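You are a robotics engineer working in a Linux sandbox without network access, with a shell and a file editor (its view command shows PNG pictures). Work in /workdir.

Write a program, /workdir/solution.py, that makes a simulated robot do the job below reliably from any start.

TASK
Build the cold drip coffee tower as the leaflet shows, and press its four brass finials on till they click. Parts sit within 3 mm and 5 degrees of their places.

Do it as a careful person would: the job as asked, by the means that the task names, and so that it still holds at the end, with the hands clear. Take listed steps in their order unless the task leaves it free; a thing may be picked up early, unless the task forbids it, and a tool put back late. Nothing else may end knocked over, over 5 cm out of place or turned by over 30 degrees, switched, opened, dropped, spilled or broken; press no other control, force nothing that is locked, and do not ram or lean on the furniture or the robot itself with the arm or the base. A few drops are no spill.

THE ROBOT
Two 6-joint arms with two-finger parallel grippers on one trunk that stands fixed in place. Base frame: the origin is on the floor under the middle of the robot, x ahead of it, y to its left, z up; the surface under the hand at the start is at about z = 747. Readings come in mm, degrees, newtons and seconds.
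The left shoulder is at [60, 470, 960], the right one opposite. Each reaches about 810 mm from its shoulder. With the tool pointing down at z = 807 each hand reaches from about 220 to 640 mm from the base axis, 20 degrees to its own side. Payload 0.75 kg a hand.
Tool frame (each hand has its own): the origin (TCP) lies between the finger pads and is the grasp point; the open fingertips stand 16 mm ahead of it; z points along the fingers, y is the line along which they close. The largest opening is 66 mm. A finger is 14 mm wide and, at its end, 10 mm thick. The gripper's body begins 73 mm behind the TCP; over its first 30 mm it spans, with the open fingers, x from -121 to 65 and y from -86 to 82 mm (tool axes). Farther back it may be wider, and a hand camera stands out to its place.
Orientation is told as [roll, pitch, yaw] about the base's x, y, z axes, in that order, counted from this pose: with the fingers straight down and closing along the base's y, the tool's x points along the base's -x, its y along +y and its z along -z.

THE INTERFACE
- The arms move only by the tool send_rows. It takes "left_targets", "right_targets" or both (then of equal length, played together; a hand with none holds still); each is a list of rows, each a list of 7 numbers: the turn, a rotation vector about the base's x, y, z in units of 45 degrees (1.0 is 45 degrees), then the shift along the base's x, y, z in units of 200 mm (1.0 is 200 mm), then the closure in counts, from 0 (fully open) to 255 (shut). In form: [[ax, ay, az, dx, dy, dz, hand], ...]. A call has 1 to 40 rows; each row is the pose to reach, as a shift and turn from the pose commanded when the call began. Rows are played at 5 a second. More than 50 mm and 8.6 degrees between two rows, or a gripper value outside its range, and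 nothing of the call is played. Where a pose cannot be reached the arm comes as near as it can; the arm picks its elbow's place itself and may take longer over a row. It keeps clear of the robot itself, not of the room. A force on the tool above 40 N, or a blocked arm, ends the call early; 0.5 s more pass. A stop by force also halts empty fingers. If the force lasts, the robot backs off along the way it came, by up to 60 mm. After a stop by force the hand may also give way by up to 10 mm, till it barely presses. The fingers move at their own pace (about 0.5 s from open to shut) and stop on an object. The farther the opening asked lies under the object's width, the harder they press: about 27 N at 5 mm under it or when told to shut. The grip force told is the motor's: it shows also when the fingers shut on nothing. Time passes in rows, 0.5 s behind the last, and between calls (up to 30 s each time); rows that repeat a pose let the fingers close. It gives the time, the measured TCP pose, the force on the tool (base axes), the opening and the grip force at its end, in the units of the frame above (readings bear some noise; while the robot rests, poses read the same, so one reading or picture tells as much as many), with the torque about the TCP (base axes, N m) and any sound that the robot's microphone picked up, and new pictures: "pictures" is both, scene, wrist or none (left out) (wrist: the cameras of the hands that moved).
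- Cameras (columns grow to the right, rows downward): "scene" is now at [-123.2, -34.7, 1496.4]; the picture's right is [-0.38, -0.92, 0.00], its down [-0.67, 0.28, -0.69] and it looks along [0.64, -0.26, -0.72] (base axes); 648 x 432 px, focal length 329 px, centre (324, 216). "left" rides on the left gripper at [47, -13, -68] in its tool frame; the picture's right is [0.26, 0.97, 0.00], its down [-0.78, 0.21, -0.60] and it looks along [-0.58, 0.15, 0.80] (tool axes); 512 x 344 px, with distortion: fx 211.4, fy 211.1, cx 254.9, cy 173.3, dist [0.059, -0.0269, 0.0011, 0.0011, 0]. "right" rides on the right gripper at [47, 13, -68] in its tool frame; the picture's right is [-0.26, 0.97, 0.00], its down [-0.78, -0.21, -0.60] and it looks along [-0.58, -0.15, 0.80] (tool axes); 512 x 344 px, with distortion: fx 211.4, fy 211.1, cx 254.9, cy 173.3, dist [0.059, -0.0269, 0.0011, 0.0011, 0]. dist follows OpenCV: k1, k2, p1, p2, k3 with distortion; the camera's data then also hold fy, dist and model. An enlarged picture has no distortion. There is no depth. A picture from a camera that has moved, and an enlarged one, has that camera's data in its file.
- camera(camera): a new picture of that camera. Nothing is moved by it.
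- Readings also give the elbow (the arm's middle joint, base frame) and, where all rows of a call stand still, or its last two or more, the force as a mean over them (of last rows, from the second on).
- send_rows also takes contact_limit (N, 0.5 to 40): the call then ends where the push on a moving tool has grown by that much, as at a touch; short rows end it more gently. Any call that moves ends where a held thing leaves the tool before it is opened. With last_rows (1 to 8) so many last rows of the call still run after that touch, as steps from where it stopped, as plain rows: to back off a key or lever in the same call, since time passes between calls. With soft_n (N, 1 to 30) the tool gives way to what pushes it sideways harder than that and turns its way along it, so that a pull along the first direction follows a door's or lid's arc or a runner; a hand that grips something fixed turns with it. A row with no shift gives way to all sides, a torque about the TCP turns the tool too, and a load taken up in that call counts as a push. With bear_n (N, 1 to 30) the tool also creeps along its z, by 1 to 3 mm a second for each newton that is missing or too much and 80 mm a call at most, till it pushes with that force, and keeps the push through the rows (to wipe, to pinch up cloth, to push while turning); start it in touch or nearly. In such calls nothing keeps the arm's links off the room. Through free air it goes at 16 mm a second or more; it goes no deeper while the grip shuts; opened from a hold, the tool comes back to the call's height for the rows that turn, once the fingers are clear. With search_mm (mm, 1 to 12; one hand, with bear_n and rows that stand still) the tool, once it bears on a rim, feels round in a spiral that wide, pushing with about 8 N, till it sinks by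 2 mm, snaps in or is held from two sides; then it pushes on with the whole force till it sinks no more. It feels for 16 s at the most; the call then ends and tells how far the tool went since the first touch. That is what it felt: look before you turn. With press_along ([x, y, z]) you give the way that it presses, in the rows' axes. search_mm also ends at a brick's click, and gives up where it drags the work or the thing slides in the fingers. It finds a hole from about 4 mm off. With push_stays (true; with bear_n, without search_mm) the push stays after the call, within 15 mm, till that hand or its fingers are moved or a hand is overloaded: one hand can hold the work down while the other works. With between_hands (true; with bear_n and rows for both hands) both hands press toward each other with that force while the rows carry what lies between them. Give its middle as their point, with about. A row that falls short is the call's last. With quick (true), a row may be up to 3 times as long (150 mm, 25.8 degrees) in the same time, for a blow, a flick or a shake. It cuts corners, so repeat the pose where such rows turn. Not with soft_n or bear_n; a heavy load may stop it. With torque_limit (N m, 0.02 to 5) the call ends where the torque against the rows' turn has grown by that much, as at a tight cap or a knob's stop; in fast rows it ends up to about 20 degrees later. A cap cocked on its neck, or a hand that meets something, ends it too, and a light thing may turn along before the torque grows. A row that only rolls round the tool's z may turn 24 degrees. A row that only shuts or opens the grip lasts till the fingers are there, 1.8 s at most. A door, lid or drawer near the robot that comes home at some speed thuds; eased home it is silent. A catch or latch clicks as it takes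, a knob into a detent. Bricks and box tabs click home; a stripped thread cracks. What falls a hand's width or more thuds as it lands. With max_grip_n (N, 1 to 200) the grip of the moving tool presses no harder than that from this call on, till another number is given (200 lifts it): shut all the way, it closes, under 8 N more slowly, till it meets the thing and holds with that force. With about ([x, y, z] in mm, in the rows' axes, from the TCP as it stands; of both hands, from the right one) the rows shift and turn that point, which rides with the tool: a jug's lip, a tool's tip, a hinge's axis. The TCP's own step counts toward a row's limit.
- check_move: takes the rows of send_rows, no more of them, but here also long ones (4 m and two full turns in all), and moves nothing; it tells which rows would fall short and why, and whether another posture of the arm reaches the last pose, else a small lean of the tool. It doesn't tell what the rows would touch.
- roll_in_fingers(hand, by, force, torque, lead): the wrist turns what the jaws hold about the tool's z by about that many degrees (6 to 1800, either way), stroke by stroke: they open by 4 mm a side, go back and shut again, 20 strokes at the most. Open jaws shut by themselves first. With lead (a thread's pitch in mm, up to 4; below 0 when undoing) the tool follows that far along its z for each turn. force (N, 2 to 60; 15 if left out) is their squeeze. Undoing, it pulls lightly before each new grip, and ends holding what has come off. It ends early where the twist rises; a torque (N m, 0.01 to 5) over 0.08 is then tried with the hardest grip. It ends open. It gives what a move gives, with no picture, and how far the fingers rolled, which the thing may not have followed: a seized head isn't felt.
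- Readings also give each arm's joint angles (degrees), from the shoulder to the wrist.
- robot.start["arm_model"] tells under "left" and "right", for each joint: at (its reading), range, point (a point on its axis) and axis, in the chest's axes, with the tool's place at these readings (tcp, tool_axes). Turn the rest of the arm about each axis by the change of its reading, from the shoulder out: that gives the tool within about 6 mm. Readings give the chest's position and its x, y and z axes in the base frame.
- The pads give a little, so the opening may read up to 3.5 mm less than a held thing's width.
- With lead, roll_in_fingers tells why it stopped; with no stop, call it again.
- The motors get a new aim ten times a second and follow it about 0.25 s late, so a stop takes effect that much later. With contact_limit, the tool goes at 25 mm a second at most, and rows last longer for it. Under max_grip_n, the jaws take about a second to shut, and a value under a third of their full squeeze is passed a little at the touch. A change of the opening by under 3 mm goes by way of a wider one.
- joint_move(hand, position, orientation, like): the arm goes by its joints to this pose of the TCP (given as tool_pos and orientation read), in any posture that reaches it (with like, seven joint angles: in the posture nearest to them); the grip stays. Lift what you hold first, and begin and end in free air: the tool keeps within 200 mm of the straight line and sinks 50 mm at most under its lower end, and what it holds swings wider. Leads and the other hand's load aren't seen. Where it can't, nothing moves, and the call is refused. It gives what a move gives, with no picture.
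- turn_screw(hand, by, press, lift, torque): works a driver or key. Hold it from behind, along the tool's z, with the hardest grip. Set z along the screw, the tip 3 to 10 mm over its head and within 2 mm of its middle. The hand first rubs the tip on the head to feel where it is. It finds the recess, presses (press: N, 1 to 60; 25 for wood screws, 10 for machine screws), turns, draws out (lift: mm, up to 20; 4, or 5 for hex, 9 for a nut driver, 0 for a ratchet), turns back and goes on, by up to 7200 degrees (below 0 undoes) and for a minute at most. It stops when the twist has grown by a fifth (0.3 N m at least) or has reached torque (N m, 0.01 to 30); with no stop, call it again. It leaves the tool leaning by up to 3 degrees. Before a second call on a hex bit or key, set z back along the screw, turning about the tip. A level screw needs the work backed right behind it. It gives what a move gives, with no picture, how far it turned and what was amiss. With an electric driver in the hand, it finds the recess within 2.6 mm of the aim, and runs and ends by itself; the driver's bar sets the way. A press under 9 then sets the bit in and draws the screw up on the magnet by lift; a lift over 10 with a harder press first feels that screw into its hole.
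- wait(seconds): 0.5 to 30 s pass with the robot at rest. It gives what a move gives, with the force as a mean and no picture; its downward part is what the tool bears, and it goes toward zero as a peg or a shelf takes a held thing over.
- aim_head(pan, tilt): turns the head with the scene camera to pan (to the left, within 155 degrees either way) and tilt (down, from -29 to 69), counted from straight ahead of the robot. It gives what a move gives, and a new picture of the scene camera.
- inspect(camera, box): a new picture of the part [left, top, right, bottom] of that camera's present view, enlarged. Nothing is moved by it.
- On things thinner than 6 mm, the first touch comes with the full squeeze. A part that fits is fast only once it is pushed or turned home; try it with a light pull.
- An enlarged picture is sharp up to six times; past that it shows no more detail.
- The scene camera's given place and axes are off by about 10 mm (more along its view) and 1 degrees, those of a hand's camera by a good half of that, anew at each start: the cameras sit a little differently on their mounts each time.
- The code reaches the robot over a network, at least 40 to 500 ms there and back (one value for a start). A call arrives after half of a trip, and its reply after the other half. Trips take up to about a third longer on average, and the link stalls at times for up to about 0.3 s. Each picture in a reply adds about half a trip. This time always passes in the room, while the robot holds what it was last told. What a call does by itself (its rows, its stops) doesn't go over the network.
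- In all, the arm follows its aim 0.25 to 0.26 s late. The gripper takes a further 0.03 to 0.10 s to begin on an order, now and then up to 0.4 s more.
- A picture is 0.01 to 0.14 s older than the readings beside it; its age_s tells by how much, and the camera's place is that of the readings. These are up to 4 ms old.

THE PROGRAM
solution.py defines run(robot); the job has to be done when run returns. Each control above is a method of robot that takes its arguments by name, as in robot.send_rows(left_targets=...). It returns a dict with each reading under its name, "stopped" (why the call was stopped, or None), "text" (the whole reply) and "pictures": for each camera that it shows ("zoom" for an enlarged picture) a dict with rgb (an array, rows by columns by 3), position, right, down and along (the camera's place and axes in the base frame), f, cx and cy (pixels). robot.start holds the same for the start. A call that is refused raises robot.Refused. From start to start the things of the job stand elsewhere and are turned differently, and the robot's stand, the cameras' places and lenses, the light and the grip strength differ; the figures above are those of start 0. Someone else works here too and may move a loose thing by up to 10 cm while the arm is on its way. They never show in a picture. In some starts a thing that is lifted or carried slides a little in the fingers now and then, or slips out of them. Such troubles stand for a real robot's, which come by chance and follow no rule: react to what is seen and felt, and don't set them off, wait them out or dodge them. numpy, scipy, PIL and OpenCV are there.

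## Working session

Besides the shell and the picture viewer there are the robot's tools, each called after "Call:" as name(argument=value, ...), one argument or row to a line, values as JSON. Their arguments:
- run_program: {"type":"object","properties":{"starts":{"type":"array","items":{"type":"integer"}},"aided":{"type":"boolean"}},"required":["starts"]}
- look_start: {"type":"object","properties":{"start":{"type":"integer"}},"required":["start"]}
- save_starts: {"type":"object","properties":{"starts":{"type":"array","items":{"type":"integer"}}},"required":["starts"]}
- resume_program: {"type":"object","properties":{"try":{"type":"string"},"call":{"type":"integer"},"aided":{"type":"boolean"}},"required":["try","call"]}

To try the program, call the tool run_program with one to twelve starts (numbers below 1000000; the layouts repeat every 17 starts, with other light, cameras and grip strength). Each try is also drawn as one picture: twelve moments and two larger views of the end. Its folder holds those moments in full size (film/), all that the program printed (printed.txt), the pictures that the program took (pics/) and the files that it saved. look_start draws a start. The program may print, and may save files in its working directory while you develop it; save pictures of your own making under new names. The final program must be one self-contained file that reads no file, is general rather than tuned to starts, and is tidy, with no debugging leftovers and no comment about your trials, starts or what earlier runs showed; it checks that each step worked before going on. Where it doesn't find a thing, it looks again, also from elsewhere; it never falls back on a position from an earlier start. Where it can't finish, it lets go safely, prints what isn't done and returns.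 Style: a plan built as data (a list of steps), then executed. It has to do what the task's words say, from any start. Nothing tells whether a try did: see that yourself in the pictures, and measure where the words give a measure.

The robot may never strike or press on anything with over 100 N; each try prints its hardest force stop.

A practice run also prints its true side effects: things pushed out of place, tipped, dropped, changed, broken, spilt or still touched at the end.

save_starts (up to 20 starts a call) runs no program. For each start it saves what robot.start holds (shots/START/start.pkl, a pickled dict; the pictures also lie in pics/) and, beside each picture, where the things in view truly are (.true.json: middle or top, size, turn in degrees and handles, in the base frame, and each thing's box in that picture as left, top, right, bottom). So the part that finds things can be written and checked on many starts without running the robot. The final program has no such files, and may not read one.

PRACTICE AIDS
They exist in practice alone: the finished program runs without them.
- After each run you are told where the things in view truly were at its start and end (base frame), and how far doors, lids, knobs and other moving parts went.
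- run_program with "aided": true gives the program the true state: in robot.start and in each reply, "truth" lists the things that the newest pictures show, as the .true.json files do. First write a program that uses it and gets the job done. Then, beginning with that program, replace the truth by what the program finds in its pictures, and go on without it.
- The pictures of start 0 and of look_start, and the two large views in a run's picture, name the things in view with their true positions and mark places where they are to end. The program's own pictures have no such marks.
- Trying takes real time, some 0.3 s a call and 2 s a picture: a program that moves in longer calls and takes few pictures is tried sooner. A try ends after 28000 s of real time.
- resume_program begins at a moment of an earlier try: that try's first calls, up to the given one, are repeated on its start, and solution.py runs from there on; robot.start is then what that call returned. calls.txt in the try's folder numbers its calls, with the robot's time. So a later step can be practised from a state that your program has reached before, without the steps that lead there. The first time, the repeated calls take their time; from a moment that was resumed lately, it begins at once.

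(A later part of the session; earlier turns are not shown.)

Call:
run_program(
  starts=[225,227,228,233,238,239,240,241,242,243,244,245],
)

```text
start 225: the program ran to its end; ended at 1942 s after 891 calls; force stops 0; side effects: none; picture: runs/040_start225/film.png
truly, at the start (base frame, mm): tower base middle [488.0, 68.0, 765.0], turned -146.0 degrees; long pillar middle [664.0, -86.0, 823.0], turned -90.0 degrees; short pillar middle [612.0, -86.0, 799.0], turned -90.0 degrees; long pillar middle [664.0, -136.0, 823.0], turned -90.0 degrees; short pillar middle [612.0, -136.0, 799.0], turned -90.0 degrees; long pillar middle [664.0, -186.0, 823.0], turned -90.0 degrees; short pillar middle [612.0, -186.0, 799.0], turned -90.0 degrees; long pillar middle [664.0, -236.0, 823.0], turned -90.0 degrees; short pillar middle [612.0, -236.0, 799.0], turned -90.0 degrees; square wooden plate middle [367.0, 279.0, 766.0], turned -97.0 degrees; square wooden plate middle [526.0, 260.0, 766.0], turned -97.0 degrees; small glass carafe middle [353.0, -375.0, 779.0], turned -70.0 degrees; coffee chamber middle [611.0, -332.0, 784.0], turned 135.0 degrees; white filter middle [536.0, -102.0, 770.0], turned 108.0 degrees; blue water jar middle [417.0, -235.0, 819.0], turned -86.0 degrees; wooden jar lid middle [316.0, -86.0, 760.0], turned -27.0 degrees
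truly, at the end (base frame, mm): tower base middle [488.0, 68.0, 765.0], turned -146.0 degrees; long pillar middle [501.0, 135.0, 833.0], turned -47.0 degrees; short pillar middle [475.0, 1.0, 925.0], turned -87.0 degrees; long pillar middle [476.0, 2.0, 833.0], turned -76.0 degrees; short pillar middle [421.0, 81.0, 925.0], turned -72.0 degrees; long pillar middle [421.0, 81.0, 833.0], turned -68.0 degrees; long pillar middle [555.0, 56.0, 833.0], turned -76.0 degrees; short pillar middle [501.0, 135.0, 925.0], turned -57.0 degrees; square wooden plate middle [488.0, 69.0, 878.0], turned -146.0 degrees; square wooden plate middle [487.0, 68.0, 954.0], turned -146.0 degrees; small glass carafe middle [489.0, 69.0, 799.0], turned -96.0 degrees; coffee chamber middle [488.0, 69.0, 876.0], turned 109.0 degrees; white filter middle [488.0, 69.0, 884.0], turned 63.0 degrees; blue water jar middle [487.0, 69.0, 973.0], turned -47.0 degrees; wooden jar lid middle [487.0, 68.0, 1025.0], turned 20.0 degrees; drip needle middle [487.0, 68.0, 1001.0], turned -65.0 degrees
Setback: the left arm was stopped: stopped in row 13 (left hand): the held thing left the tool; the commanded pose is now the measured one.
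The plate has slipped out.
The tower is built.
calls 891 t 1941.7 cpu 442 MB 184

start 227: the program ran to its end; ended at 1720 s after 852 calls; force stops 0; side effects: none; picture: runs/040_start227/film.png
truly, at the start (base frame, mm): tower base middle [459.0, 74.0, 765.0], turned -180.0 degrees; long pillar middle [657.0, -126.0, 823.0], turned -84.0 degrees; short pillar middle [605.0, -132.0, 799.0], turned -84.0 degrees; long pillar middle [662.0, -176.0, 823.0], turned -84.0 degrees; short pillar middle [611.0, -182.0, 799.0], turned -84.0 degrees; long pillar middle [668.0, -226.0, 823.0], turned -84.0 degrees; short pillar middle [616.0, -232.0, 799.0], turned -84.0 degrees; long pillar middle [674.0, -276.0, 823.0], turned -84.0 degrees; short pillar middle [622.0, -281.0, 799.0], turned -84.0 degrees; square wooden plate middle [440.0, 244.0, 766.0], turned -92.0 degrees; square wooden plate middle [600.0, 239.0, 766.0], turned -92.0 degrees; small glass carafe middle [400.0, -289.0, 779.0], turned 25.0 degrees; coffee chamber middle [305.0, -197.0, 784.0], turned 58.0 degrees; white filter middle [461.0, -404.0, 770.0], turned -95.0 degrees; blue water jar middle [509.0, -276.0, 819.0], turned -92.0 degrees; wooden jar lid middle [384.0, -441.0, 760.0], turned -4.0 degrees
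truly, at the end (base frame, mm): tower base middle [459.0, 74.0, 765.0], turned -180.0 degrees; long pillar middle [411.0, 25.0, 833.0], turned -60.0 degrees; short pillar middle [411.0, 121.0, 925.0], turned 10.0 degrees; short pillar middle [411.0, 25.0, 925.0], turned -28.0 degrees; long pillar middle [411.0, 122.0, 833.0], turned -41.0 degrees; square wooden plate middle [459.0, 73.0, 954.0], turned -90.0 degrees; square wooden plate middle [459.0, 73.0, 878.0], turned -90.0 degrees; small glass carafe middle [459.0, 75.0, 799.0], turned 63.0 degrees; coffee chamber middle [459.0, 74.0, 876.0], turned 77.0 degrees; white filter middle [458.0, 73.0, 884.0], turned -46.0 degrees; blue water jar middle [458.0, 74.0, 973.0], turned 1.0 degrees; wooden jar lid middle [459.0, 73.0, 1025.0], turned 43.0 degrees; drip needle middle [459.0, 73.0, 1001.0], turned -59.0 degrees; brass finial middle [411.0, 121.0, 969.0], turned 56.0 degrees; brass finial middle [507.0, 25.0, 969.0], turned -178.0 degrees; brass finial middle [411.0, 25.0, 969.0], turned -33.0 degrees
The tower is built.
calls 852 t 1719.8 cpu 419 MB 184

start 228: the program ran to its end; ended at 1582 s after 818 calls; force stops 0; side effects: none; picture: runs/040_start228/film.png
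truly, at the start (base frame, mm): tower base middle [431.0, -8.0, 765.0], turned 76.0 degrees; long pillar middle [635.0, -195.0, 823.0], turned -90.0 degrees; short pillar middle [583.0, -195.0, 799.0], turned -90.0 degrees; long pillar middle [635.0, -245.0, 823.0], turned -90.0 degrees; short pillar middle [583.0, -245.0, 799.0], turned -90.0 degrees; long pillar middle [635.0, -295.0, 823.0], turned -90.0 degrees; short pillar middle [583.0, -295.0, 799.0], turned -90.0 degrees; long pillar middle [635.0, -345.0, 823.0], turned -90.0 degrees; short pillar middle [583.0, -345.0, 799.0], turned -90.0 degrees; square wooden plate middle [408.0, 184.0, 766.0], turned -87.0 degrees; square wooden plate middle [568.0, 192.0, 766.0], turned -87.0 degrees; small glass carafe middle [380.0, -236.0, 779.0], turned 120.0 degrees; coffee chamber middle [465.0, -416.0, 784.0], turned 12.0 degrees; white filter middle [625.0, -64.0, 770.0], turned -2.0 degrees; blue water jar middle [505.0, -296.0, 819.0], turned -90.0 degrees; wooden jar lid middle [590.0, 15.0, 760.0], turned 91.0 degrees
truly, at the end (base frame, mm): tower base middle [431.0, -8.0, 765.0], turned 76.0 degrees; long pillar middle [372.0, -42.0, 833.0], turned -65.0 degrees; long pillar middle [466.0, -66.0, 833.0], turned -83.0 degrees; short pillar middle [465.0, -66.0, 925.0], turned -5.0 degrees; long pillar middle [396.0, 51.0, 833.0], turned -74.0 degrees; short pillar middle [372.0, -42.0, 925.0], turned -54.0 degrees; short pillar middle [396.0, 51.0, 925.0], turned -124.0 degrees; square wooden plate middle [430.0, -7.0, 954.0], turned -14.0 degrees; square wooden plate middle [431.0, -7.0, 878.0], turned -104.0 degrees; small glass carafe middle [431.0, -7.0, 799.0], turned 105.0 degrees; coffee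 chamber middle [431.0, -6.0, 876.0], turned 48.0 degrees; white filter middle [431.0, -7.0, 884.0], turned 3.0 degrees; blue water jar middle [431.0, -7.0, 973.0], turned -64.0 degrees; wooden jar lid middle [431.0, -6.0, 1025.0], turned 76.0 degrees; drip needle middle [431.0, -6.0, 1001.0], turned -116.0 degrees; brass finial middle [396.0, 51.0, 969.0], turned 176.0 degrees
The tower is built.
calls 818 t 1582.0 cpu 450 MB 184

start 233: the program ran to its end; ended at 6890 s after 1848 calls; force stops 0; side effects: tower needle on the floor; picture: runs/040_start233/film.png
truly, at the start (base frame, mm): tower base middle [423.0, 17.0, 765.0], turned 1.0 degrees; long pillar middle [670.0, -167.0, 823.0], turned -110.0 degrees; short pillar middle [621.0, -149.0, 799.0], turned -110.0 degrees; long pillar middle [653.0, -214.0, 823.0], turned -110.0 degrees; short pillar middle [604.0, -196.0, 799.0], turned -110.0 degrees; long pillar middle [636.0, -261.0, 823.0], turned -110.0 degrees; short pillar middle [587.0, -243.0, 799.0], turned -110.0 degrees; long pillar middle [619.0, -308.0, 823.0], turned -110.0 degrees; short pillar middle [570.0, -290.0, 799.0], turned -110.0 degrees; square wooden plate middle [432.0, 245.0, 766.0], turned -104.0 degrees; square wooden plate middle [588.0, 205.0, 766.0], turned -104.0 degrees; small glass carafe middle [349.0, -298.0, 779.0], turned 59.0 degrees; coffee chamber middle [556.0, 61.0, 784.0], turned 117.0 degrees; white filter middle [563.0, -28.0, 770.0], turned 117.0 degrees; blue water jar middle [460.0, -296.0, 819.0], turned -86.0 degrees; wooden jar lid middle [410.0, -428.0, 760.0], turned 178.0 degrees
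truly, at the end (base frame, mm): tower base middle [423.0, 17.0, 765.0], turned 1.0 degrees; long pillar middle [376.0, -32.0, 833.0], turned -109.0 degrees; short pillar middle [375.0, 64.0, 925.0], turned -80.0 degrees; long pillar middle [472.0, -30.0, 833.0], turned -77.0 degrees; short pillar middle [470.0, 65.0, 925.0], turned -40.0 degrees; long pillar middle [374.0, 64.0, 833.0], turned -68.0 degrees; long pillar middle [470.0, 66.0, 833.0], turned -78.0 degrees; short pillar middle [376.0, -32.0, 925.0], turned -109.0 degrees; square wooden plate middle [423.0, 17.0, 878.0], turned -179.0 degrees; square wooden plate middle [423.0, 16.0, 954.0], turned -89.0 degrees; small glass carafe middle [423.0, 18.0, 799.0], turned 130.0 degrees; coffee chamber middle [424.0, 18.0, 876.0], turned 157.0 degrees; blue water jar middle [423.0, 17.0, 973.0], turned -40.0 degrees; wooden jar lid middle [423.0, 17.0, 1025.0], turned -145.0 degrees; brass finial middle [375.0, 64.0, 969.0], turned -52.0 degrees; brass finial middle [472.0, -31.0, 969.0], turned -29.0 degrees
Setback: the right arm was stopped: stopped in row 18 (right hand): the held thing left the tool; the commanded pose is now the measured one.
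The needle has slipped out.
Setback: the needle can't be found.
Setback: the needle can't be found.
Setback: the needle can't be found.
Setback: the needle can't be found.
Setback: the needle can't be found.
Setback: the needle can't be found.
Setback: the needle can't be found.
Setback: the needle can't be found.
Setback: the needle can't be found.
Giving up, as there were too many setbacks. Not done: needle.
calls 1848 t 6890.1 cpu 3656 MB 217

start 238: the program ran to its end; ended at 1789 s after 878 calls; force stops 0; side effects: none; picture: runs/040_start238/film.png
truly, at the start (base frame, mm): tower base middle [418.0, -111.0, 765.0], turned 102.0 degrees; long pillar middle [614.0, -304.0, 823.0], turned -90.0 degrees; short pillar middle [562.0, -305.0, 799.0], turned -90.0 degrees; long pillar middle [614.0, -354.0, 823.0], turned -90.0 degrees; short pillar middle [562.0, -355.0, 799.0], turned -90.0 degrees; long pillar middle [614.0, -404.0, 823.0], turned -90.0 degrees; short pillar middle [562.0, -405.0, 799.0], turned -90.0 degrees; long pillar middle [615.0, -454.0, 823.0], turned -90.0 degrees; short pillar middle [563.0, -455.0, 799.0], turned -90.0 degrees; square wooden plate middle [385.0, 72.0, 766.0], turned -88.0 degrees; square wooden plate middle [545.0, 78.0, 766.0], turned -88.0 degrees; small glass carafe middle [298.0, -554.0, 779.0], turned 147.0 degrees; coffee chamber middle [592.0, -178.0, 784.0], turned -43.0 degrees; white filter middle [325.0, -326.0, 770.0], turned 116.0 degrees; blue water jar middle [454.0, -379.0, 819.0], turned -95.0 degrees; wooden jar lid middle [471.0, -534.0, 760.0], turned 165.0 degrees
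truly, at the end (base frame, mm): tower base middle [418.0, -111.0, 765.0], turned 102.0 degrees; long pillar middle [381.0, -169.0, 833.0], turned -58.0 degrees; short pillar middle [382.0, -169.0, 925.0], turned -59.0 degrees; long pillar middle [361.0, -75.0, 833.0], turned -77.0 degrees; short pillar middle [361.0, -75.0, 925.0], turned -87.0 degrees; long pillar middle [475.0, -148.0, 833.0], turned -88.0 degrees; short pillar middle [475.0, -148.0, 925.0], turned -98.0 degrees; long pillar middle [455.0, -54.0, 833.0], turned -77.0 degrees; short pillar middle [455.0, -54.0, 925.0], turned -88.0 degrees; square wooden plate middle [418.0, -111.0, 878.0], turned -168.0 degrees; square wooden plate middle [418.0, -112.0, 954.0], turned -78.0 degrees; small glass carafe middle [418.0, -111.0, 799.0], turned -152.0 degrees; coffee chamber middle [417.0, -112.0, 876.0], turned -22.0 degrees; white filter middle [417.0, -111.0, 884.0], turned 128.0 degrees; blue water jar middle [417.0, -111.0, 973.0], turned -57.0 degrees; wooden jar lid middle [418.0, -112.0, 1025.0], turned 176.0 degrees
Setback: the carafe is not where it was.
The tower is built.
calls 878 t 1788.8 cpu 531 MB 184

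start 239: the program ran to its end; ended at 1870 s after 856 calls; force stops 0; side effects: none; picture: runs/040_start239/film.png
truly, at the start (base frame, mm): tower base middle [477.0, 60.0, 765.0], turned -69.0 degrees; long pillar middle [647.0, -108.0, 823.0], turned -93.0 degrees; short pillar middle [595.0, -105.0, 799.0], turned -93.0 degrees; long pillar middle [644.0, -158.0, 823.0], turned -93.0 degrees; short pillar middle [593.0, -155.0, 799.0], turned -93.0 degrees; long pillar middle [642.0, -208.0, 823.0], turned -93.0 degrees; short pillar middle [590.0, -205.0, 799.0], turned -93.0 degrees; long pillar middle [639.0, -258.0, 823.0], turned -93.0 degrees; short pillar middle [587.0, -255.0, 799.0], turned -93.0 degrees; square wooden plate middle [480.0, 244.0, 766.0], turned -83.0 degrees; square wooden plate middle [639.0, 264.0, 766.0], turned -83.0 degrees; small glass carafe middle [507.0, -396.0, 779.0], turned -173.0 degrees; coffee chamber middle [719.0, -269.0, 784.0], turned -85.0 degrees; white filter middle [360.0, -86.0, 770.0], turned -1.0 degrees; blue water jar middle [463.0, -193.0, 819.0], turned -105.0 degrees; wooden jar lid middle [642.0, -365.0, 760.0], turned -180.0 degrees
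truly, at the end (base frame, mm): tower base middle [477.0, 60.0, 765.0], turned -69.0 degrees; long pillar middle [505.0, 122.0, 833.0], turned -49.0 degrees; short pillar middle [416.0, 88.0, 925.0], turned -29.0 degrees; long pillar middle [450.0, -2.0, 833.0], turned -69.0 degrees; short pillar middle [450.0, -2.0, 925.0], turned -39.0 degrees; long pillar middle [416.0, 88.0, 833.0], turned -69.0 degrees; short pillar middle [540.0, 33.0, 925.0], turned -149.0 degrees; short pillar middle [505.0, 122.0, 925.0], turned -130.0 degrees; square wooden plate middle [478.0, 60.0, 878.0], turned -69.0 degrees; square wooden plate middle [478.0, 60.0, 954.0], turned -159.0 degrees; small glass carafe middle [478.0, 61.0, 799.0], turned -112.0 degrees; coffee chamber middle [478.0, 61.0, 876.0], turned -64.0 degrees; white filter middle [476.0, 61.0, 884.0], turned 0.0 degrees; blue water jar middle [477.0, 61.0, 973.0], turned -20.0 degrees; wooden jar lid middle [478.0, 60.0, 1025.0], turned 166.0 degrees; drip needle middle [478.0, 61.0, 1001.0], turned -89.0 degrees
The tower is built.
calls 856 t 1869.7 cpu 446 MB 184

start 240: the program ran to its end; ended at 1764 s after 819 calls; force stops 0; side effects: none; picture: runs/040_start240/film.png
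truly, at the start (base frame, mm): tower base middle [436.0, -54.0, 765.0], turned 14.0 degrees; long pillar middle [729.0, -184.0, 823.0], turned -108.0 degrees; short pillar middle [680.0, -168.0, 799.0], turned -108.0 degrees; long pillar middle [713.0, -232.0, 823.0], turned -108.0 degrees; short pillar middle [664.0, -216.0, 799.0], turned -108.0 degrees; long pillar middle [698.0, -279.0, 823.0], turned -108.0 degrees; short pillar middle [648.0, -263.0, 799.0], turned -108.0 degrees; long pillar middle [682.0, -327.0, 823.0], turned -108.0 degrees; short pillar middle [633.0, -310.0, 799.0], turned -108.0 degrees; square wooden plate middle [385.0, 179.0, 766.0], turned -86.0 degrees; square wooden plate middle [545.0, 191.0, 766.0], turned -86.0 degrees; small glass carafe middle [447.0, -457.0, 779.0], turned -152.0 degrees; coffee chamber middle [582.0, 13.0, 784.0], turned -157.0 degrees; white filter middle [358.0, -225.0, 770.0], turned 14.0 degrees; blue water jar middle [479.0, -307.0, 819.0], turned -100.0 degrees; wooden jar lid middle [369.0, -341.0, 760.0], turned -71.0 degrees
truly, at the end (base frame, mm): tower base middle [436.0, -54.0, 765.0], turned 14.0 degrees; long pillar middle [401.0, -113.0, 833.0], turned -16.0 degrees; short pillar middle [402.0, -113.0, 925.0], turned -86.0 degrees; long pillar middle [378.0, -20.0, 833.0], turned -5.0 degrees; short pillar middle [378.0, -20.0, 925.0], turned -76.0 degrees; long pillar middle [494.0, -89.0, 833.0], turned -75.0 degrees; short pillar middle [495.0, -89.0, 925.0], turned -86.0 degrees; long pillar middle [471.0, 4.0, 833.0], turned -69.0 degrees; short pillar middle [470.0, 4.0, 925.0], turned -76.0 degrees; square wooden plate middle [436.0, -54.0, 954.0], turned -165.0 degrees;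 square wooden plate middle [436.0, -55.0, 878.0], turned -166.0 degrees; small glass carafe middle [437.0, -53.0, 799.0], turned -118.0 degrees; coffee chamber middle [436.0, -54.0, 876.0], turned -123.0 degrees; white filter middle [435.0, -55.0, 884.0], turned 31.0 degrees; blue water jar middle [435.0, -55.0, 973.0], turned -76.0 degrees; wooden jar lid middle [436.0, -55.0, 1025.0], turned -76.0 degrees
The tower is built.
calls 819 t 1764.2 cpu 433 MB 184

start 241: the program ran to its end; ended at 1582 s after 825 calls; force stops 0; side effects: none; picture: runs/040_start241/film.png
truly, at the start (base frame, mm): tower base middle [430.0, -30.0, 765.0], turned -90.0 degrees; long pillar middle [743.0, -104.0, 823.0], turned -94.0 degrees; short pillar middle [692.0, -101.0, 799.0], turned -94.0 degrees; long pillar middle [740.0, -154.0, 823.0], turned -94.0 degrees; short pillar middle [688.0, -151.0, 799.0], turned -94.0 degrees; long pillar middle [737.0, -204.0, 823.0], turned -94.0 degrees; short pillar middle [685.0, -201.0, 799.0], turned -94.0 degrees; long pillar middle [734.0, -254.0, 823.0], turned -94.0 degrees; short pillar middle [682.0, -251.0, 799.0], turned -94.0 degrees; square wooden plate middle [374.0, 247.0, 766.0], turned -98.0 degrees; square wooden plate middle [532.0, 226.0, 766.0], turned -98.0 degrees; small glass carafe middle [349.0, -341.0, 779.0], turned -127.0 degrees; coffee chamber middle [302.0, 24.0, 784.0], turned -117.0 degrees; white filter middle [487.0, 105.0, 770.0], turned -2.0 degrees; blue water jar middle [510.0, -306.0, 819.0], turned -72.0 degrees; wooden jar lid middle [383.0, -174.0, 760.0], turned -93.0 degrees
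truly, at the end (base frame, mm): tower base middle [430.0, -30.0, 765.0], turned -90.0 degrees; long pillar middle [382.0, -78.0, 833.0], turned -70.0 degrees; short pillar middle [383.0, -78.0, 925.0], turned -140.0 degrees; short pillar middle [479.0, -78.0, 925.0], turned -80.0 degrees; long pillar middle [382.0, 18.0, 833.0], turned -119.0 degrees; short pillar middle [383.0, 18.0, 925.0], turned -70.0 degrees; long pillar middle [478.0, 18.0, 833.0], turned -69.0 degrees; short pillar middle [478.0, 18.0, 925.0], turned -59.0 degrees; square wooden plate middle [431.0, -30.0, 954.0], turned -180.0 degrees; square wooden plate middle [430.0, -30.0, 878.0], turned -180.0 degrees; small glass carafe middle [431.0, -29.0, 799.0], turned -118.0 degrees; coffee chamber middle [431.0, -30.0, 876.0], turned -97.0 degrees; white filter middle [431.0, -31.0, 884.0], turned -11.0 degrees; blue water jar middle [430.0, -30.0, 973.0], turned -41.0 degrees; wooden jar lid middle [431.0, -29.0, 1025.0], turned -64.0 degrees; drip needle middle [431.0, -30.0, 1001.0], turned -20.0 degrees
The tower is built.
calls 825 t 1582.3 cpu 424 MB 184

start 242: the program ran to its end; ended at 1592 s after 810 calls; force stops 0; side effects: none; picture: runs/040_start242/film.png
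truly, at the start (base frame, mm): tower base middle [488.0, 68.0, 765.0], turned -146.0 degrees; long pillar middle [664.0, -86.0, 823.0], turned -90.0 degrees; short pillar middle [612.0, -86.0, 799.0], turned -90.0 degrees; long pillar middle [664.0, -136.0, 823.0], turned -90.0 degrees; short pillar middle [612.0, -136.0, 799.0], turned -90.0 degrees; long pillar middle [664.0, -186.0, 823.0], turned -90.0 degrees; short pillar middle [612.0, -186.0, 799.0], turned -90.0 degrees; long pillar middle [664.0, -236.0, 823.0], turned -90.0 degrees; short pillar middle [612.0, -236.0, 799.0], turned -90.0 degrees; square wooden plate middle [367.0, 279.0, 766.0], turned -97.0 degrees; square wooden plate middle [526.0, 260.0, 766.0], turned -97.0 degrees; small glass carafe middle [353.0, -375.0, 779.0], turned -70.0 degrees; coffee chamber middle [611.0, -332.0, 784.0], turned 135.0 degrees; white filter middle [536.0, -102.0, 770.0], turned 108.0 degrees; blue water jar middle [417.0, -235.0, 819.0], turned -86.0 degrees; wooden jar lid middle [316.0, -86.0, 760.0], turned -27.0 degrees
truly, at the end (base frame, mm): tower base middle [488.0, 68.0, 765.0], turned -146.0 degrees; long pillar middle [501.0, 135.0, 833.0], turned -46.0 degrees; short pillar middle [476.0, 2.0, 925.0], turned -77.0 degrees; long pillar middle [476.0, 2.0, 833.0], turned -77.0 degrees; short pillar middle [422.0, 81.0, 925.0], turned -66.0 degrees; long pillar middle [421.0, 81.0, 833.0], turned -55.0 degrees; long pillar middle [555.0, 56.0, 833.0], turned -76.0 degrees; short pillar middle [501.0, 135.0, 925.0], turned -125.0 degrees; square wooden plate middle [488.0, 68.0, 878.0], turned -146.0 degrees; square wooden plate middle [488.0, 68.0, 954.0], turned -146.0 degrees; small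 glass carafe middle [488.0, 68.0, 799.0], turned -96.0 degrees; coffee chamber middle [488.0, 68.0, 876.0], turned 108.0 degrees; white filter middle [488.0, 68.0, 884.0], turned 102.0 degrees; blue water jar middle [487.0, 69.0, 973.0], turned -56.0 degrees; wooden jar lid middle [488.0, 69.0, 1025.0], turned 21.0 degrees; drip needle middle [488.0, 69.0, 1001.0], turned -57.0 degrees
The tower is built.
calls 810 t 1591.7 cpu 422 MB 184

start 243: the program ran to its end; ended at 1956 s after 846 calls; force stops 0; side effects: none; picture: runs/040_start243/film.png
truly, at the start (base frame, mm): tower base middle [424.0, 62.0, 765.0], turned 36.0 degrees; long pillar middle [635.0, -50.0, 823.0], turned -85.0 degrees; short pillar middle [583.0, -55.0, 799.0], turned -85.0 degrees; long pillar middle [639.0, -100.0, 823.0], turned -85.0 degrees; short pillar middle [588.0, -105.0, 799.0], turned -85.0 degrees; long pillar middle [644.0, -150.0, 823.0], turned -85.0 degrees; short pillar middle [592.0, -154.0, 799.0], turned -85.0 degrees; long pillar middle [649.0, -200.0, 823.0], turned -85.0 degrees; short pillar middle [597.0, -204.0, 799.0], turned -85.0 degrees; square wooden plate middle [408.0, 306.0, 766.0], turned -89.0 degrees; square wooden plate middle [568.0, 310.0, 766.0], turned -89.0 degrees; small glass carafe middle [311.0, -323.0, 779.0], turned 59.0 degrees; coffee chamber middle [555.0, -319.0, 784.0], turned -176.0 degrees; white filter middle [347.0, -242.0, 770.0], turned -97.0 degrees; blue water jar middle [444.0, -206.0, 819.0], turned -95.0 degrees; wooden jar lid middle [316.0, -139.0, 760.0], turned -97.0 degrees
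truly, at the end (base frame, mm): tower base middle [424.0, 62.0, 765.0], turned 36.0 degrees; long pillar middle [414.0, -4.0, 833.0], turned -58.0 degrees; short pillar middle [414.0, -4.0, 925.0], turned -64.0 degrees; long pillar middle [357.0, 73.0, 833.0], turned -64.0 degrees; short pillar middle [357.0, 74.0, 925.0], turned -64.0 degrees; long pillar middle [435.0, 130.0, 833.0], turned -52.0 degrees; short pillar middle [434.0, 130.0, 925.0], turned -123.0 degrees; square wooden plate middle [424.0, 63.0, 954.0], turned -144.0 degrees; square wooden plate middle [424.0, 63.0, 878.0], turned -144.0 degrees; small glass carafe middle [424.0, 63.0, 799.0], turned 136.0 degrees; coffee chamber middle [424.0, 63.0, 876.0], turned -139.0 degrees; blue water jar middle [423.0, 62.0, 973.0], turned -3.0 degrees; wooden jar lid middle [423.0, 62.0, 1025.0], turned -67.0 degrees; drip needle middle [424.0, 63.0, 1001.0], turned -74.0 degrees; brass finial middle [414.0, -4.0, 969.0], turned 174.0 degrees; brass finial middle [434.0, 130.0, 969.0], turned -82.0 degrees
The tower is built.
calls 846 t 1955.3 cpu 428 MB 184

start 244: the program ran to its end; ended at 1911 s after 875 calls; force stops 0; side effects: none; picture: runs/040_start244/film.png
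truly, at the start (base frame, mm): tower base middle [459.0, 74.0, 765.0], turned -180.0 degrees; long pillar middle [657.0, -126.0, 823.0], turned -84.0 degrees; short pillar middle [605.0, -132.0, 799.0], turned -84.0 degrees; long pillar middle [662.0, -176.0, 823.0], turned -84.0 degrees; short pillar middle [611.0, -182.0, 799.0], turned -84.0 degrees; long pillar middle [668.0, -226.0, 823.0], turned -84.0 degrees; short pillar middle [616.0, -232.0, 799.0], turned -84.0 degrees; long pillar middle [674.0, -276.0, 823.0], turned -84.0 degrees; short pillar middle [622.0, -281.0, 799.0], turned -84.0 degrees; square wooden plate middle [440.0, 244.0, 766.0], turned -92.0 degrees; square wooden plate middle [600.0, 239.0, 766.0], turned -92.0 degrees; small glass carafe middle [400.0, -289.0, 779.0], turned 25.0 degrees; coffee chamber middle [305.0, -197.0, 784.0], turned 58.0 degrees; white filter middle [461.0, -404.0, 770.0], turned -95.0 degrees; blue water jar middle [509.0, -276.0, 819.0], turned -92.0 degrees; wooden jar lid middle [384.0, -441.0, 760.0], turned -4.0 degrees
truly, at the end (base frame, mm): tower base middle [459.0, 74.0, 765.0], turned -180.0 degrees; long pillar middle [411.0, 25.0, 833.0], turned -61.0 degrees; short pillar middle [411.0, 122.0, 925.0], turned 10.0 degrees; short pillar middle [411.0, 26.0, 925.0], turned -29.0 degrees; long pillar middle [411.0, 122.0, 833.0], turned -40.0 degrees; short pillar middle [508.0, 26.0, 925.0], turned -128.0 degrees; square wooden plate middle [460.0, 74.0, 954.0], turned -90.0 degrees; square wooden plate middle [459.0, 74.0, 878.0], turned -90.0 degrees; small glass carafe middle [460.0, 75.0, 799.0], turned 73.0 degrees; coffee chamber middle [459.0, 74.0, 876.0], turned 86.0 degrees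; white filter middle [458.0, 73.0, 884.0], turned -56.0 degrees; blue water jar middle [458.0, 74.0, 973.0], turned 1.0 degrees; wooden jar lid middle [459.0, 74.0, 1025.0], turned 31.0 degrees; drip needle middle [459.0, 74.0, 1001.0], turned -63.0 degrees; brass finial middle [411.0, 122.0, 969.0], turned 26.0 degrees; brass finial middle [508.0, 26.0, 969.0], turned -174.0 degrees
Setback: the left arm was stopped: stopped in row 10 (left hand): the held thing left the tool; the commanded pose is now the measured one.
The chamber has slipped out.
The tower is built.
calls 875 t 1911.2 cpu 446 MB 184

start 245: the program ran to its end; ended at 1719 s after 854 calls; force stops 0; side effects: none; picture: runs/040_start245/film.png
truly, at the start (base frame, mm): tower base middle [431.0, -8.0, 765.0], turned 76.0 degrees; long pillar middle [635.0, -195.0, 823.0], turned -90.0 degrees; short pillar middle [583.0, -195.0, 799.0], turned -90.0 degrees; long pillar middle [635.0, -245.0, 823.0], turned -90.0 degrees; short pillar middle [583.0, -245.0, 799.0], turned -90.0 degrees; long pillar middle [635.0, -295.0, 823.0], turned -90.0 degrees; short pillar middle [583.0, -295.0, 799.0], turned -90.0 degrees; long pillar middle [635.0, -345.0, 823.0], turned -90.0 degrees; short pillar middle [583.0, -345.0, 799.0], turned -90.0 degrees; square wooden plate middle [408.0, 184.0, 766.0], turned -87.0 degrees; square wooden plate middle [568.0, 192.0, 766.0], turned -87.0 degrees; small glass carafe middle [380.0, -236.0, 779.0], turned 120.0 degrees; coffee chamber middle [465.0, -416.0, 784.0], turned 12.0 degrees; white filter middle [625.0, -64.0, 770.0], turned -2.0 degrees; blue water jar middle [505.0, -296.0, 819.0], turned -90.0 degrees; wooden jar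 lid middle [590.0, 15.0, 760.0], turned 91.0 degrees
truly, at the end (base frame, mm): tower base middle [431.0, -8.0, 765.0], turned 76.0 degrees; long pillar middle [373.0, -42.0, 833.0], turned -64.0 degrees; long pillar middle [466.0, -66.0, 833.0], turned -84.0 degrees; short pillar middle [465.0, -66.0, 925.0], turned -5.0 degrees; long pillar middle [396.0, 51.0, 833.0], turned -73.0 degrees; short pillar middle [372.0, -42.0, 925.0], turned -55.0 degrees; short pillar middle [396.0, 51.0, 925.0], turned -124.0 degrees; square wooden plate middle [430.0, -7.0, 954.0], turned -14.0 degrees; square wooden plate middle [431.0, -7.0, 878.0], turned -104.0 degrees; small glass carafe middle [431.0, -7.0, 799.0], turned 106.0 degrees; coffee chamber middle [431.0, -8.0, 876.0], turned 48.0 degrees; white filter middle [432.0, -8.0, 884.0], turned 3.0 degrees; blue water jar middle [431.0, -8.0, 973.0], turned -63.0 degrees; wooden jar lid middle [431.0, -8.0, 1025.0], turned 104.0 degrees; drip needle middle [431.0, -8.0, 1001.0], turned 15.0 degrees; brass finial middle [396.0, 51.0, 969.0], turned 175.0 degrees
Setback: the lid is not where it was.
The tower is built.
calls 854 t 1718.9 cpu 468 MB 184
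```

```bash
cd /workdir; for s in 225 227 228 233 238 239 240 241 242 243 244 245; do d=runs/040_start$s; echo $s $(stat -c %y $d/log.txt | cut -c12-19) $(stat -c %y $d/calls.txt | cut -c12-19) snaps $(grep -c "snap" $d/log.txt) pop $(grep -c "pop" $d/log.txt) bug $(grep -c BUG $d/log.txt); done; grep -nE "^>> |==|!!|heard|guesses" runs/040_start233/log.txt | sed -n '/bring needle/,$p' | head -60 | cut -c1-220; nproc
```

```text
225 05:49:56 00:00:00 snaps 4 pop 0 bug 0
227 05:46:03 00:00:00 snaps 4 pop 0 bug 0
228 05:45:54 00:00:00 snaps 4 pop 0 bug 0
233 07:35:26 00:00:00 snaps 4 pop 0 bug 0
238 05:49:39 00:00:00 snaps 4 pop 0 bug 0
239 05:49:55 00:00:00 snaps 4 pop 0 bug 0
240 05:47:23 00:00:00 snaps 4 pop 0 bug 0
241 05:43:55 00:00:00 snaps 4 pop 0 bug 0
242 05:44:52 00:00:00 snaps 4 pop 0 bug 0
243 05:49:52 00:00:00 snaps 4 pop 0 bug 0
244 05:49:29 00:00:00 snaps 4 pop 0 bug 0
245 05:49:11 00:00:00 snaps 4 pop 0 bug 0
929:>> bring needle (cpu 437)
930:>> pick needle right tilt 58 h 93 jaw 33 cost 2.4 at [ 458.3 -361.5  751.6] (cpu 438)
947:>> place needle seat [415.8  13.  947.1] (cpu 440)
954:  == held needle q0.82 part-seat [  8.8   1.7 108.8] lean 3.7 corr [ 1.8  5.5  0.3  3.2 -1.1 -0.1]
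959:  == held needle q0.80 part-seat [-0.9  0.5 97.6] lean 0.9 corr [ 1.5  4.5  0.2  2.7 -0.9 -0.1]
966:!! Setback in place the right arm was stopped: stopped in row 18 (right hand): the held thing left the tool; the commanded pose is now the measured one
967:!! Setback in bring the right arm was stopped: stopped in row 18 (right hand): the held thing left the tool; the commanded pose is now the measured one
972:>> find_again needle (cpu 448)
975:  guesses [829] scene 0.41[397. -18. 764.]L0 0.39[384. -18. 765.]L0 0.39[393.  44. 765.]L0 0.37[396.  43. 764.]L0 0.32[373. -17. 765.]L0 (cpu 458)
976:>> pin_down [396.6 -18.1 817.8]
982:  guesses [830] scene 0.33[383. -17. 765.]L0 0.28[384. -17. 764.]L0 0.00[417.  13. 954.]L0 0.00[416.  13. 947.]L0 (cpu 466)
983:  guesses [833] right 0.21[374.   0. 765.]L0 0.17[375.   3. 764.]L0 0.16[463. -13. 885.]L86 0.00[417.  13. 954.]L0 0.00[416.  13. 947.]L0 (cpu 474)
984:  guesses [837] left 0.28[383.   5. 764.]L0 0.20[377.  16. 764.]L0 0.20[376.  16. 765.]L0 0.00[417.  13. 954.]L0 0.00[416.  13. 947.]L0 (cpu 480)
997:  == pinned False [417.  13. 954.]L0
998:>> pin_down [393.3  44.  818.8]
1005:  guesses [839] scene 0.40[378.  41. 765.]L0 0.36[382.  42. 764.]L0 0.27[369.  40. 764.]L0 0.14[398.  42. 765.]L0 0.00[417.  13. 954.]L0 (cpu 492)
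1006:  guesses [842] left 0.31[409.  62. 765.]L0 0.25[408.  63. 764.]L0 0.23[374.  23. 765.]L0 0.21[367.  68. 959.]L0 0.15[363.  70. 964.]L0 (cpu 499)
1007:  guesses [846] right 0.36[380.  19. 765.]L0 0.25[382.  23. 764.]L0 0.16[371.  63. 885.]L86 0.00[417.  13. 954.]L0 0.00[416.  13. 947.]L0 (cpu 506)
1020:  == pinned False [417.  13. 954.]L0
1024:  guesses [850] left 0.12[366. 120. 885.]L86 0.00[417.  13. 954.]L0 0.00[416.  13. 947.]L0 (cpu 536)
1028:  guesses [854] right 0.48[377.  10. 764.]L0 0.36[376.  11. 765.]L0 0.15[371.  86. 752.]L0 0.11[371.  86. 747.]L0 0.00[417.  13. 954.]L0 (cpu 561)
1029:>> pin_down [377.   10.2 817.8]
1036:  guesses [856] scene 0.40[396. -18. 764.]L0 0.31[389. -18. 765.]L0 0.29[381. -18. 764.]L0 0.28[371. -18. 765.]L0 0.23[370.  41. 764.]L0 (cpu 571)
1037:  guesses [859] left 0.28[379.   7. 765.]L0 0.25[378.  14. 764.]L0 0.15[347.  -6. 883.]L0 0.15[368.  27. 765.]L0 0.13[367.  28. 764.]L0 (cpu 579)
1038:  guesses [863] right 0.12[348.  63. 889.]L86 0.11[360.  36. 764.]L0 0.00[417.  13. 954.]L0 0.00[416.  13. 947.]L0 (cpu 586)
1051:  == pinned False [417.  13. 954.]L0
1054:  guesses [0] scene 0.38[399. -20. 765.]L0 0.33[403. -20. 764.]L0 0.28[368.  40. 765.]L0 0.27[370. -17. 764.]L0 0.26[370. -17. 765.]L0 (cpu 610)
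1055:>> pin_down [368.   40.4 818.8]
1061:  guesses [870] scene 0.31[382.  42. 765.]L0 0.27[382.  42. 764.]L0 0.25[369.  40. 764.]L0 0.24[369.  40. 765.]L0 0.00[417.  13. 954.]L0 (cpu 620)
1062:  guesses [873] left 0.26[367.  25. 764.]L0 0.16[367.  30. 765.]L0 0.00[417.  13. 954.]L0 0.00[416.  13. 947.]L0 (cpu 628)
1063:  guesses [877] right 0.17[376.  16. 765.]L0 0.14[380.  20. 764.]L0 0.13[351.  43. 764.]L0 0.00[417.  13. 954.]L0 0.00[416.  13. 947.]L0 (cpu 635)
1076:  == pinned False [417.  13. 954.]L0
1079:  guesses [880] right 0.27[ 817. -247.  750.]L86 0.19[ 736. -282.  750.]L86 0.12[ 644. -255.  749.]L0 0.11[ 638. -256.  756.]L0 0.00[417.  13. 954.]L0 (cpu 655)
1080:>> pin_down [ 763. -245.  753.]
1084:  guesses [882] scene 0.00[417.  13. 954.]L0 0.00[416.  13. 947.]L0 (cpu 657)
1085:  guesses [885] right 0.19[ 831. -275.  750.]L86 0.00[417.  13. 954.]L0 0.00[416.  13. 947.]L0 (cpu 659)
1091:  == pinned False [417.  13. 954.]L0
1095:  guesses [889] left 0.51[422.  56. 765.]L0 0.42[424.  54. 764.]L0 0.26[646. -64. 750.]L86 0.23[456.  61. 959.]L0 0.17[457.  73. 888.]L0 (cpu 689)
1096:>> pin_down [422.   56.  818.8]
1103:  guesses [891] scene 0.38[379.  41. 765.]L0 0.36[386.  42. 764.]L0 0.14[399.  41. 765.]L0 0.13[401.  41. 764.]L0 0.00[417.  13. 954.]L0 (cpu 698)
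1104:  guesses [894] left 0.49[426.  49. 764.]L0 0.37[426.  50. 765.]L0 0.25[413.  62. 765.]L0 0.23[414.  62. 764.]L0 0.13[489.  52. 885.]L86 (cpu 707)
1105:  guesses [898] right 0.34[383.  21. 764.]L0 0.00[417.  13. 954.]L0 0.00[416.  13. 947.]L0 (cpu 714)
1117:  == pinned False [417.  13. 954.]L0
1118:>> pin_down [602.3 -33.  753. ]
1122:  guesses [900] scene 0.01[417.  13. 954.]L0 -0.00[416.  13. 947.]L0 (cpu 721)
1123:  guesses [903] right 0.18[671. -59. 750.]L86 0.00[417.  13. 954.]L0 0.00[416.  13. 947.]L0 (cpu 724)
1129:  == pinned False [417.  13. 954.]L0
1132:  guesses [906] right 0.45[428. -23. 764.]L0 0.45[429. -23. 765.]L0 0.39[417. -36. 765.]L0 0.35[417. -36. 764.]L0 0.24[562. -26. 750.]L86 (cpu 752)
1133:>> pin_down [428.1 -23.4 817.8]
1140:  guesses [908] scene 0.30[384. -18. 765.]L0 0.30[388. -18. 764.]L0 0.00[417.  13. 954.]L0 0.00[416.  13. 947.]L0 (cpu 762)
1141:  guesses [911] right 0.41[429. -23. 764.]L0 0.39[427. -25. 765.]L0 0.20[414. -38. 765.]L0 0.16[388.  -4. 768.]L86 0.15[412. -39. 764.]L0 (cpu 770)
1142:  guesses [915] left 0.00[417.  13. 954.]L0 0.00[416.  13. 947.]L0 (cpu 776)
1153:  == pinned False [417.  13. 954.]L0
1157:  guesses [919] right 0.36[ 712. -273.  758.]L86 0.19[ 568. -203.  758.]L86 0.18[ 569. -341.  758.]L86 0.17[ 664. -292.  750.]L86 0.14[ 552. -293.  756.]L0 (cpu 799)
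1158:>> pin_down [ 659.  -284.4  761. ]
1164:  guesses [921] scene 0.00[417.  13. 954.]L0 0.00[416.  13. 947.]L0 (cpu 801)
1165:  guesses [924] right 0.13[ 596. -246.  758.]L86 0.00[417.  13. 954.]L0 0.00[416.  13. 947.]L0 (cpu 804)
1166:  guesses [927] right 0.13[ 602. -220.  758.]L86 0.00[417.  13. 954.]L0 0.00[416.  13. 947.]L0 (cpu 807)
1175:  == pinned False [417.  13. 954.]L0
1179:  guesses [931] left 0.28[646. -65. 750.]L86 0.27[456.  63. 959.]L0 0.19[457.  73. 888.]L0 0.18[487.  51. 752.]L0 0.13[471.  60. 750.]L86 (cpu 836)
2
```

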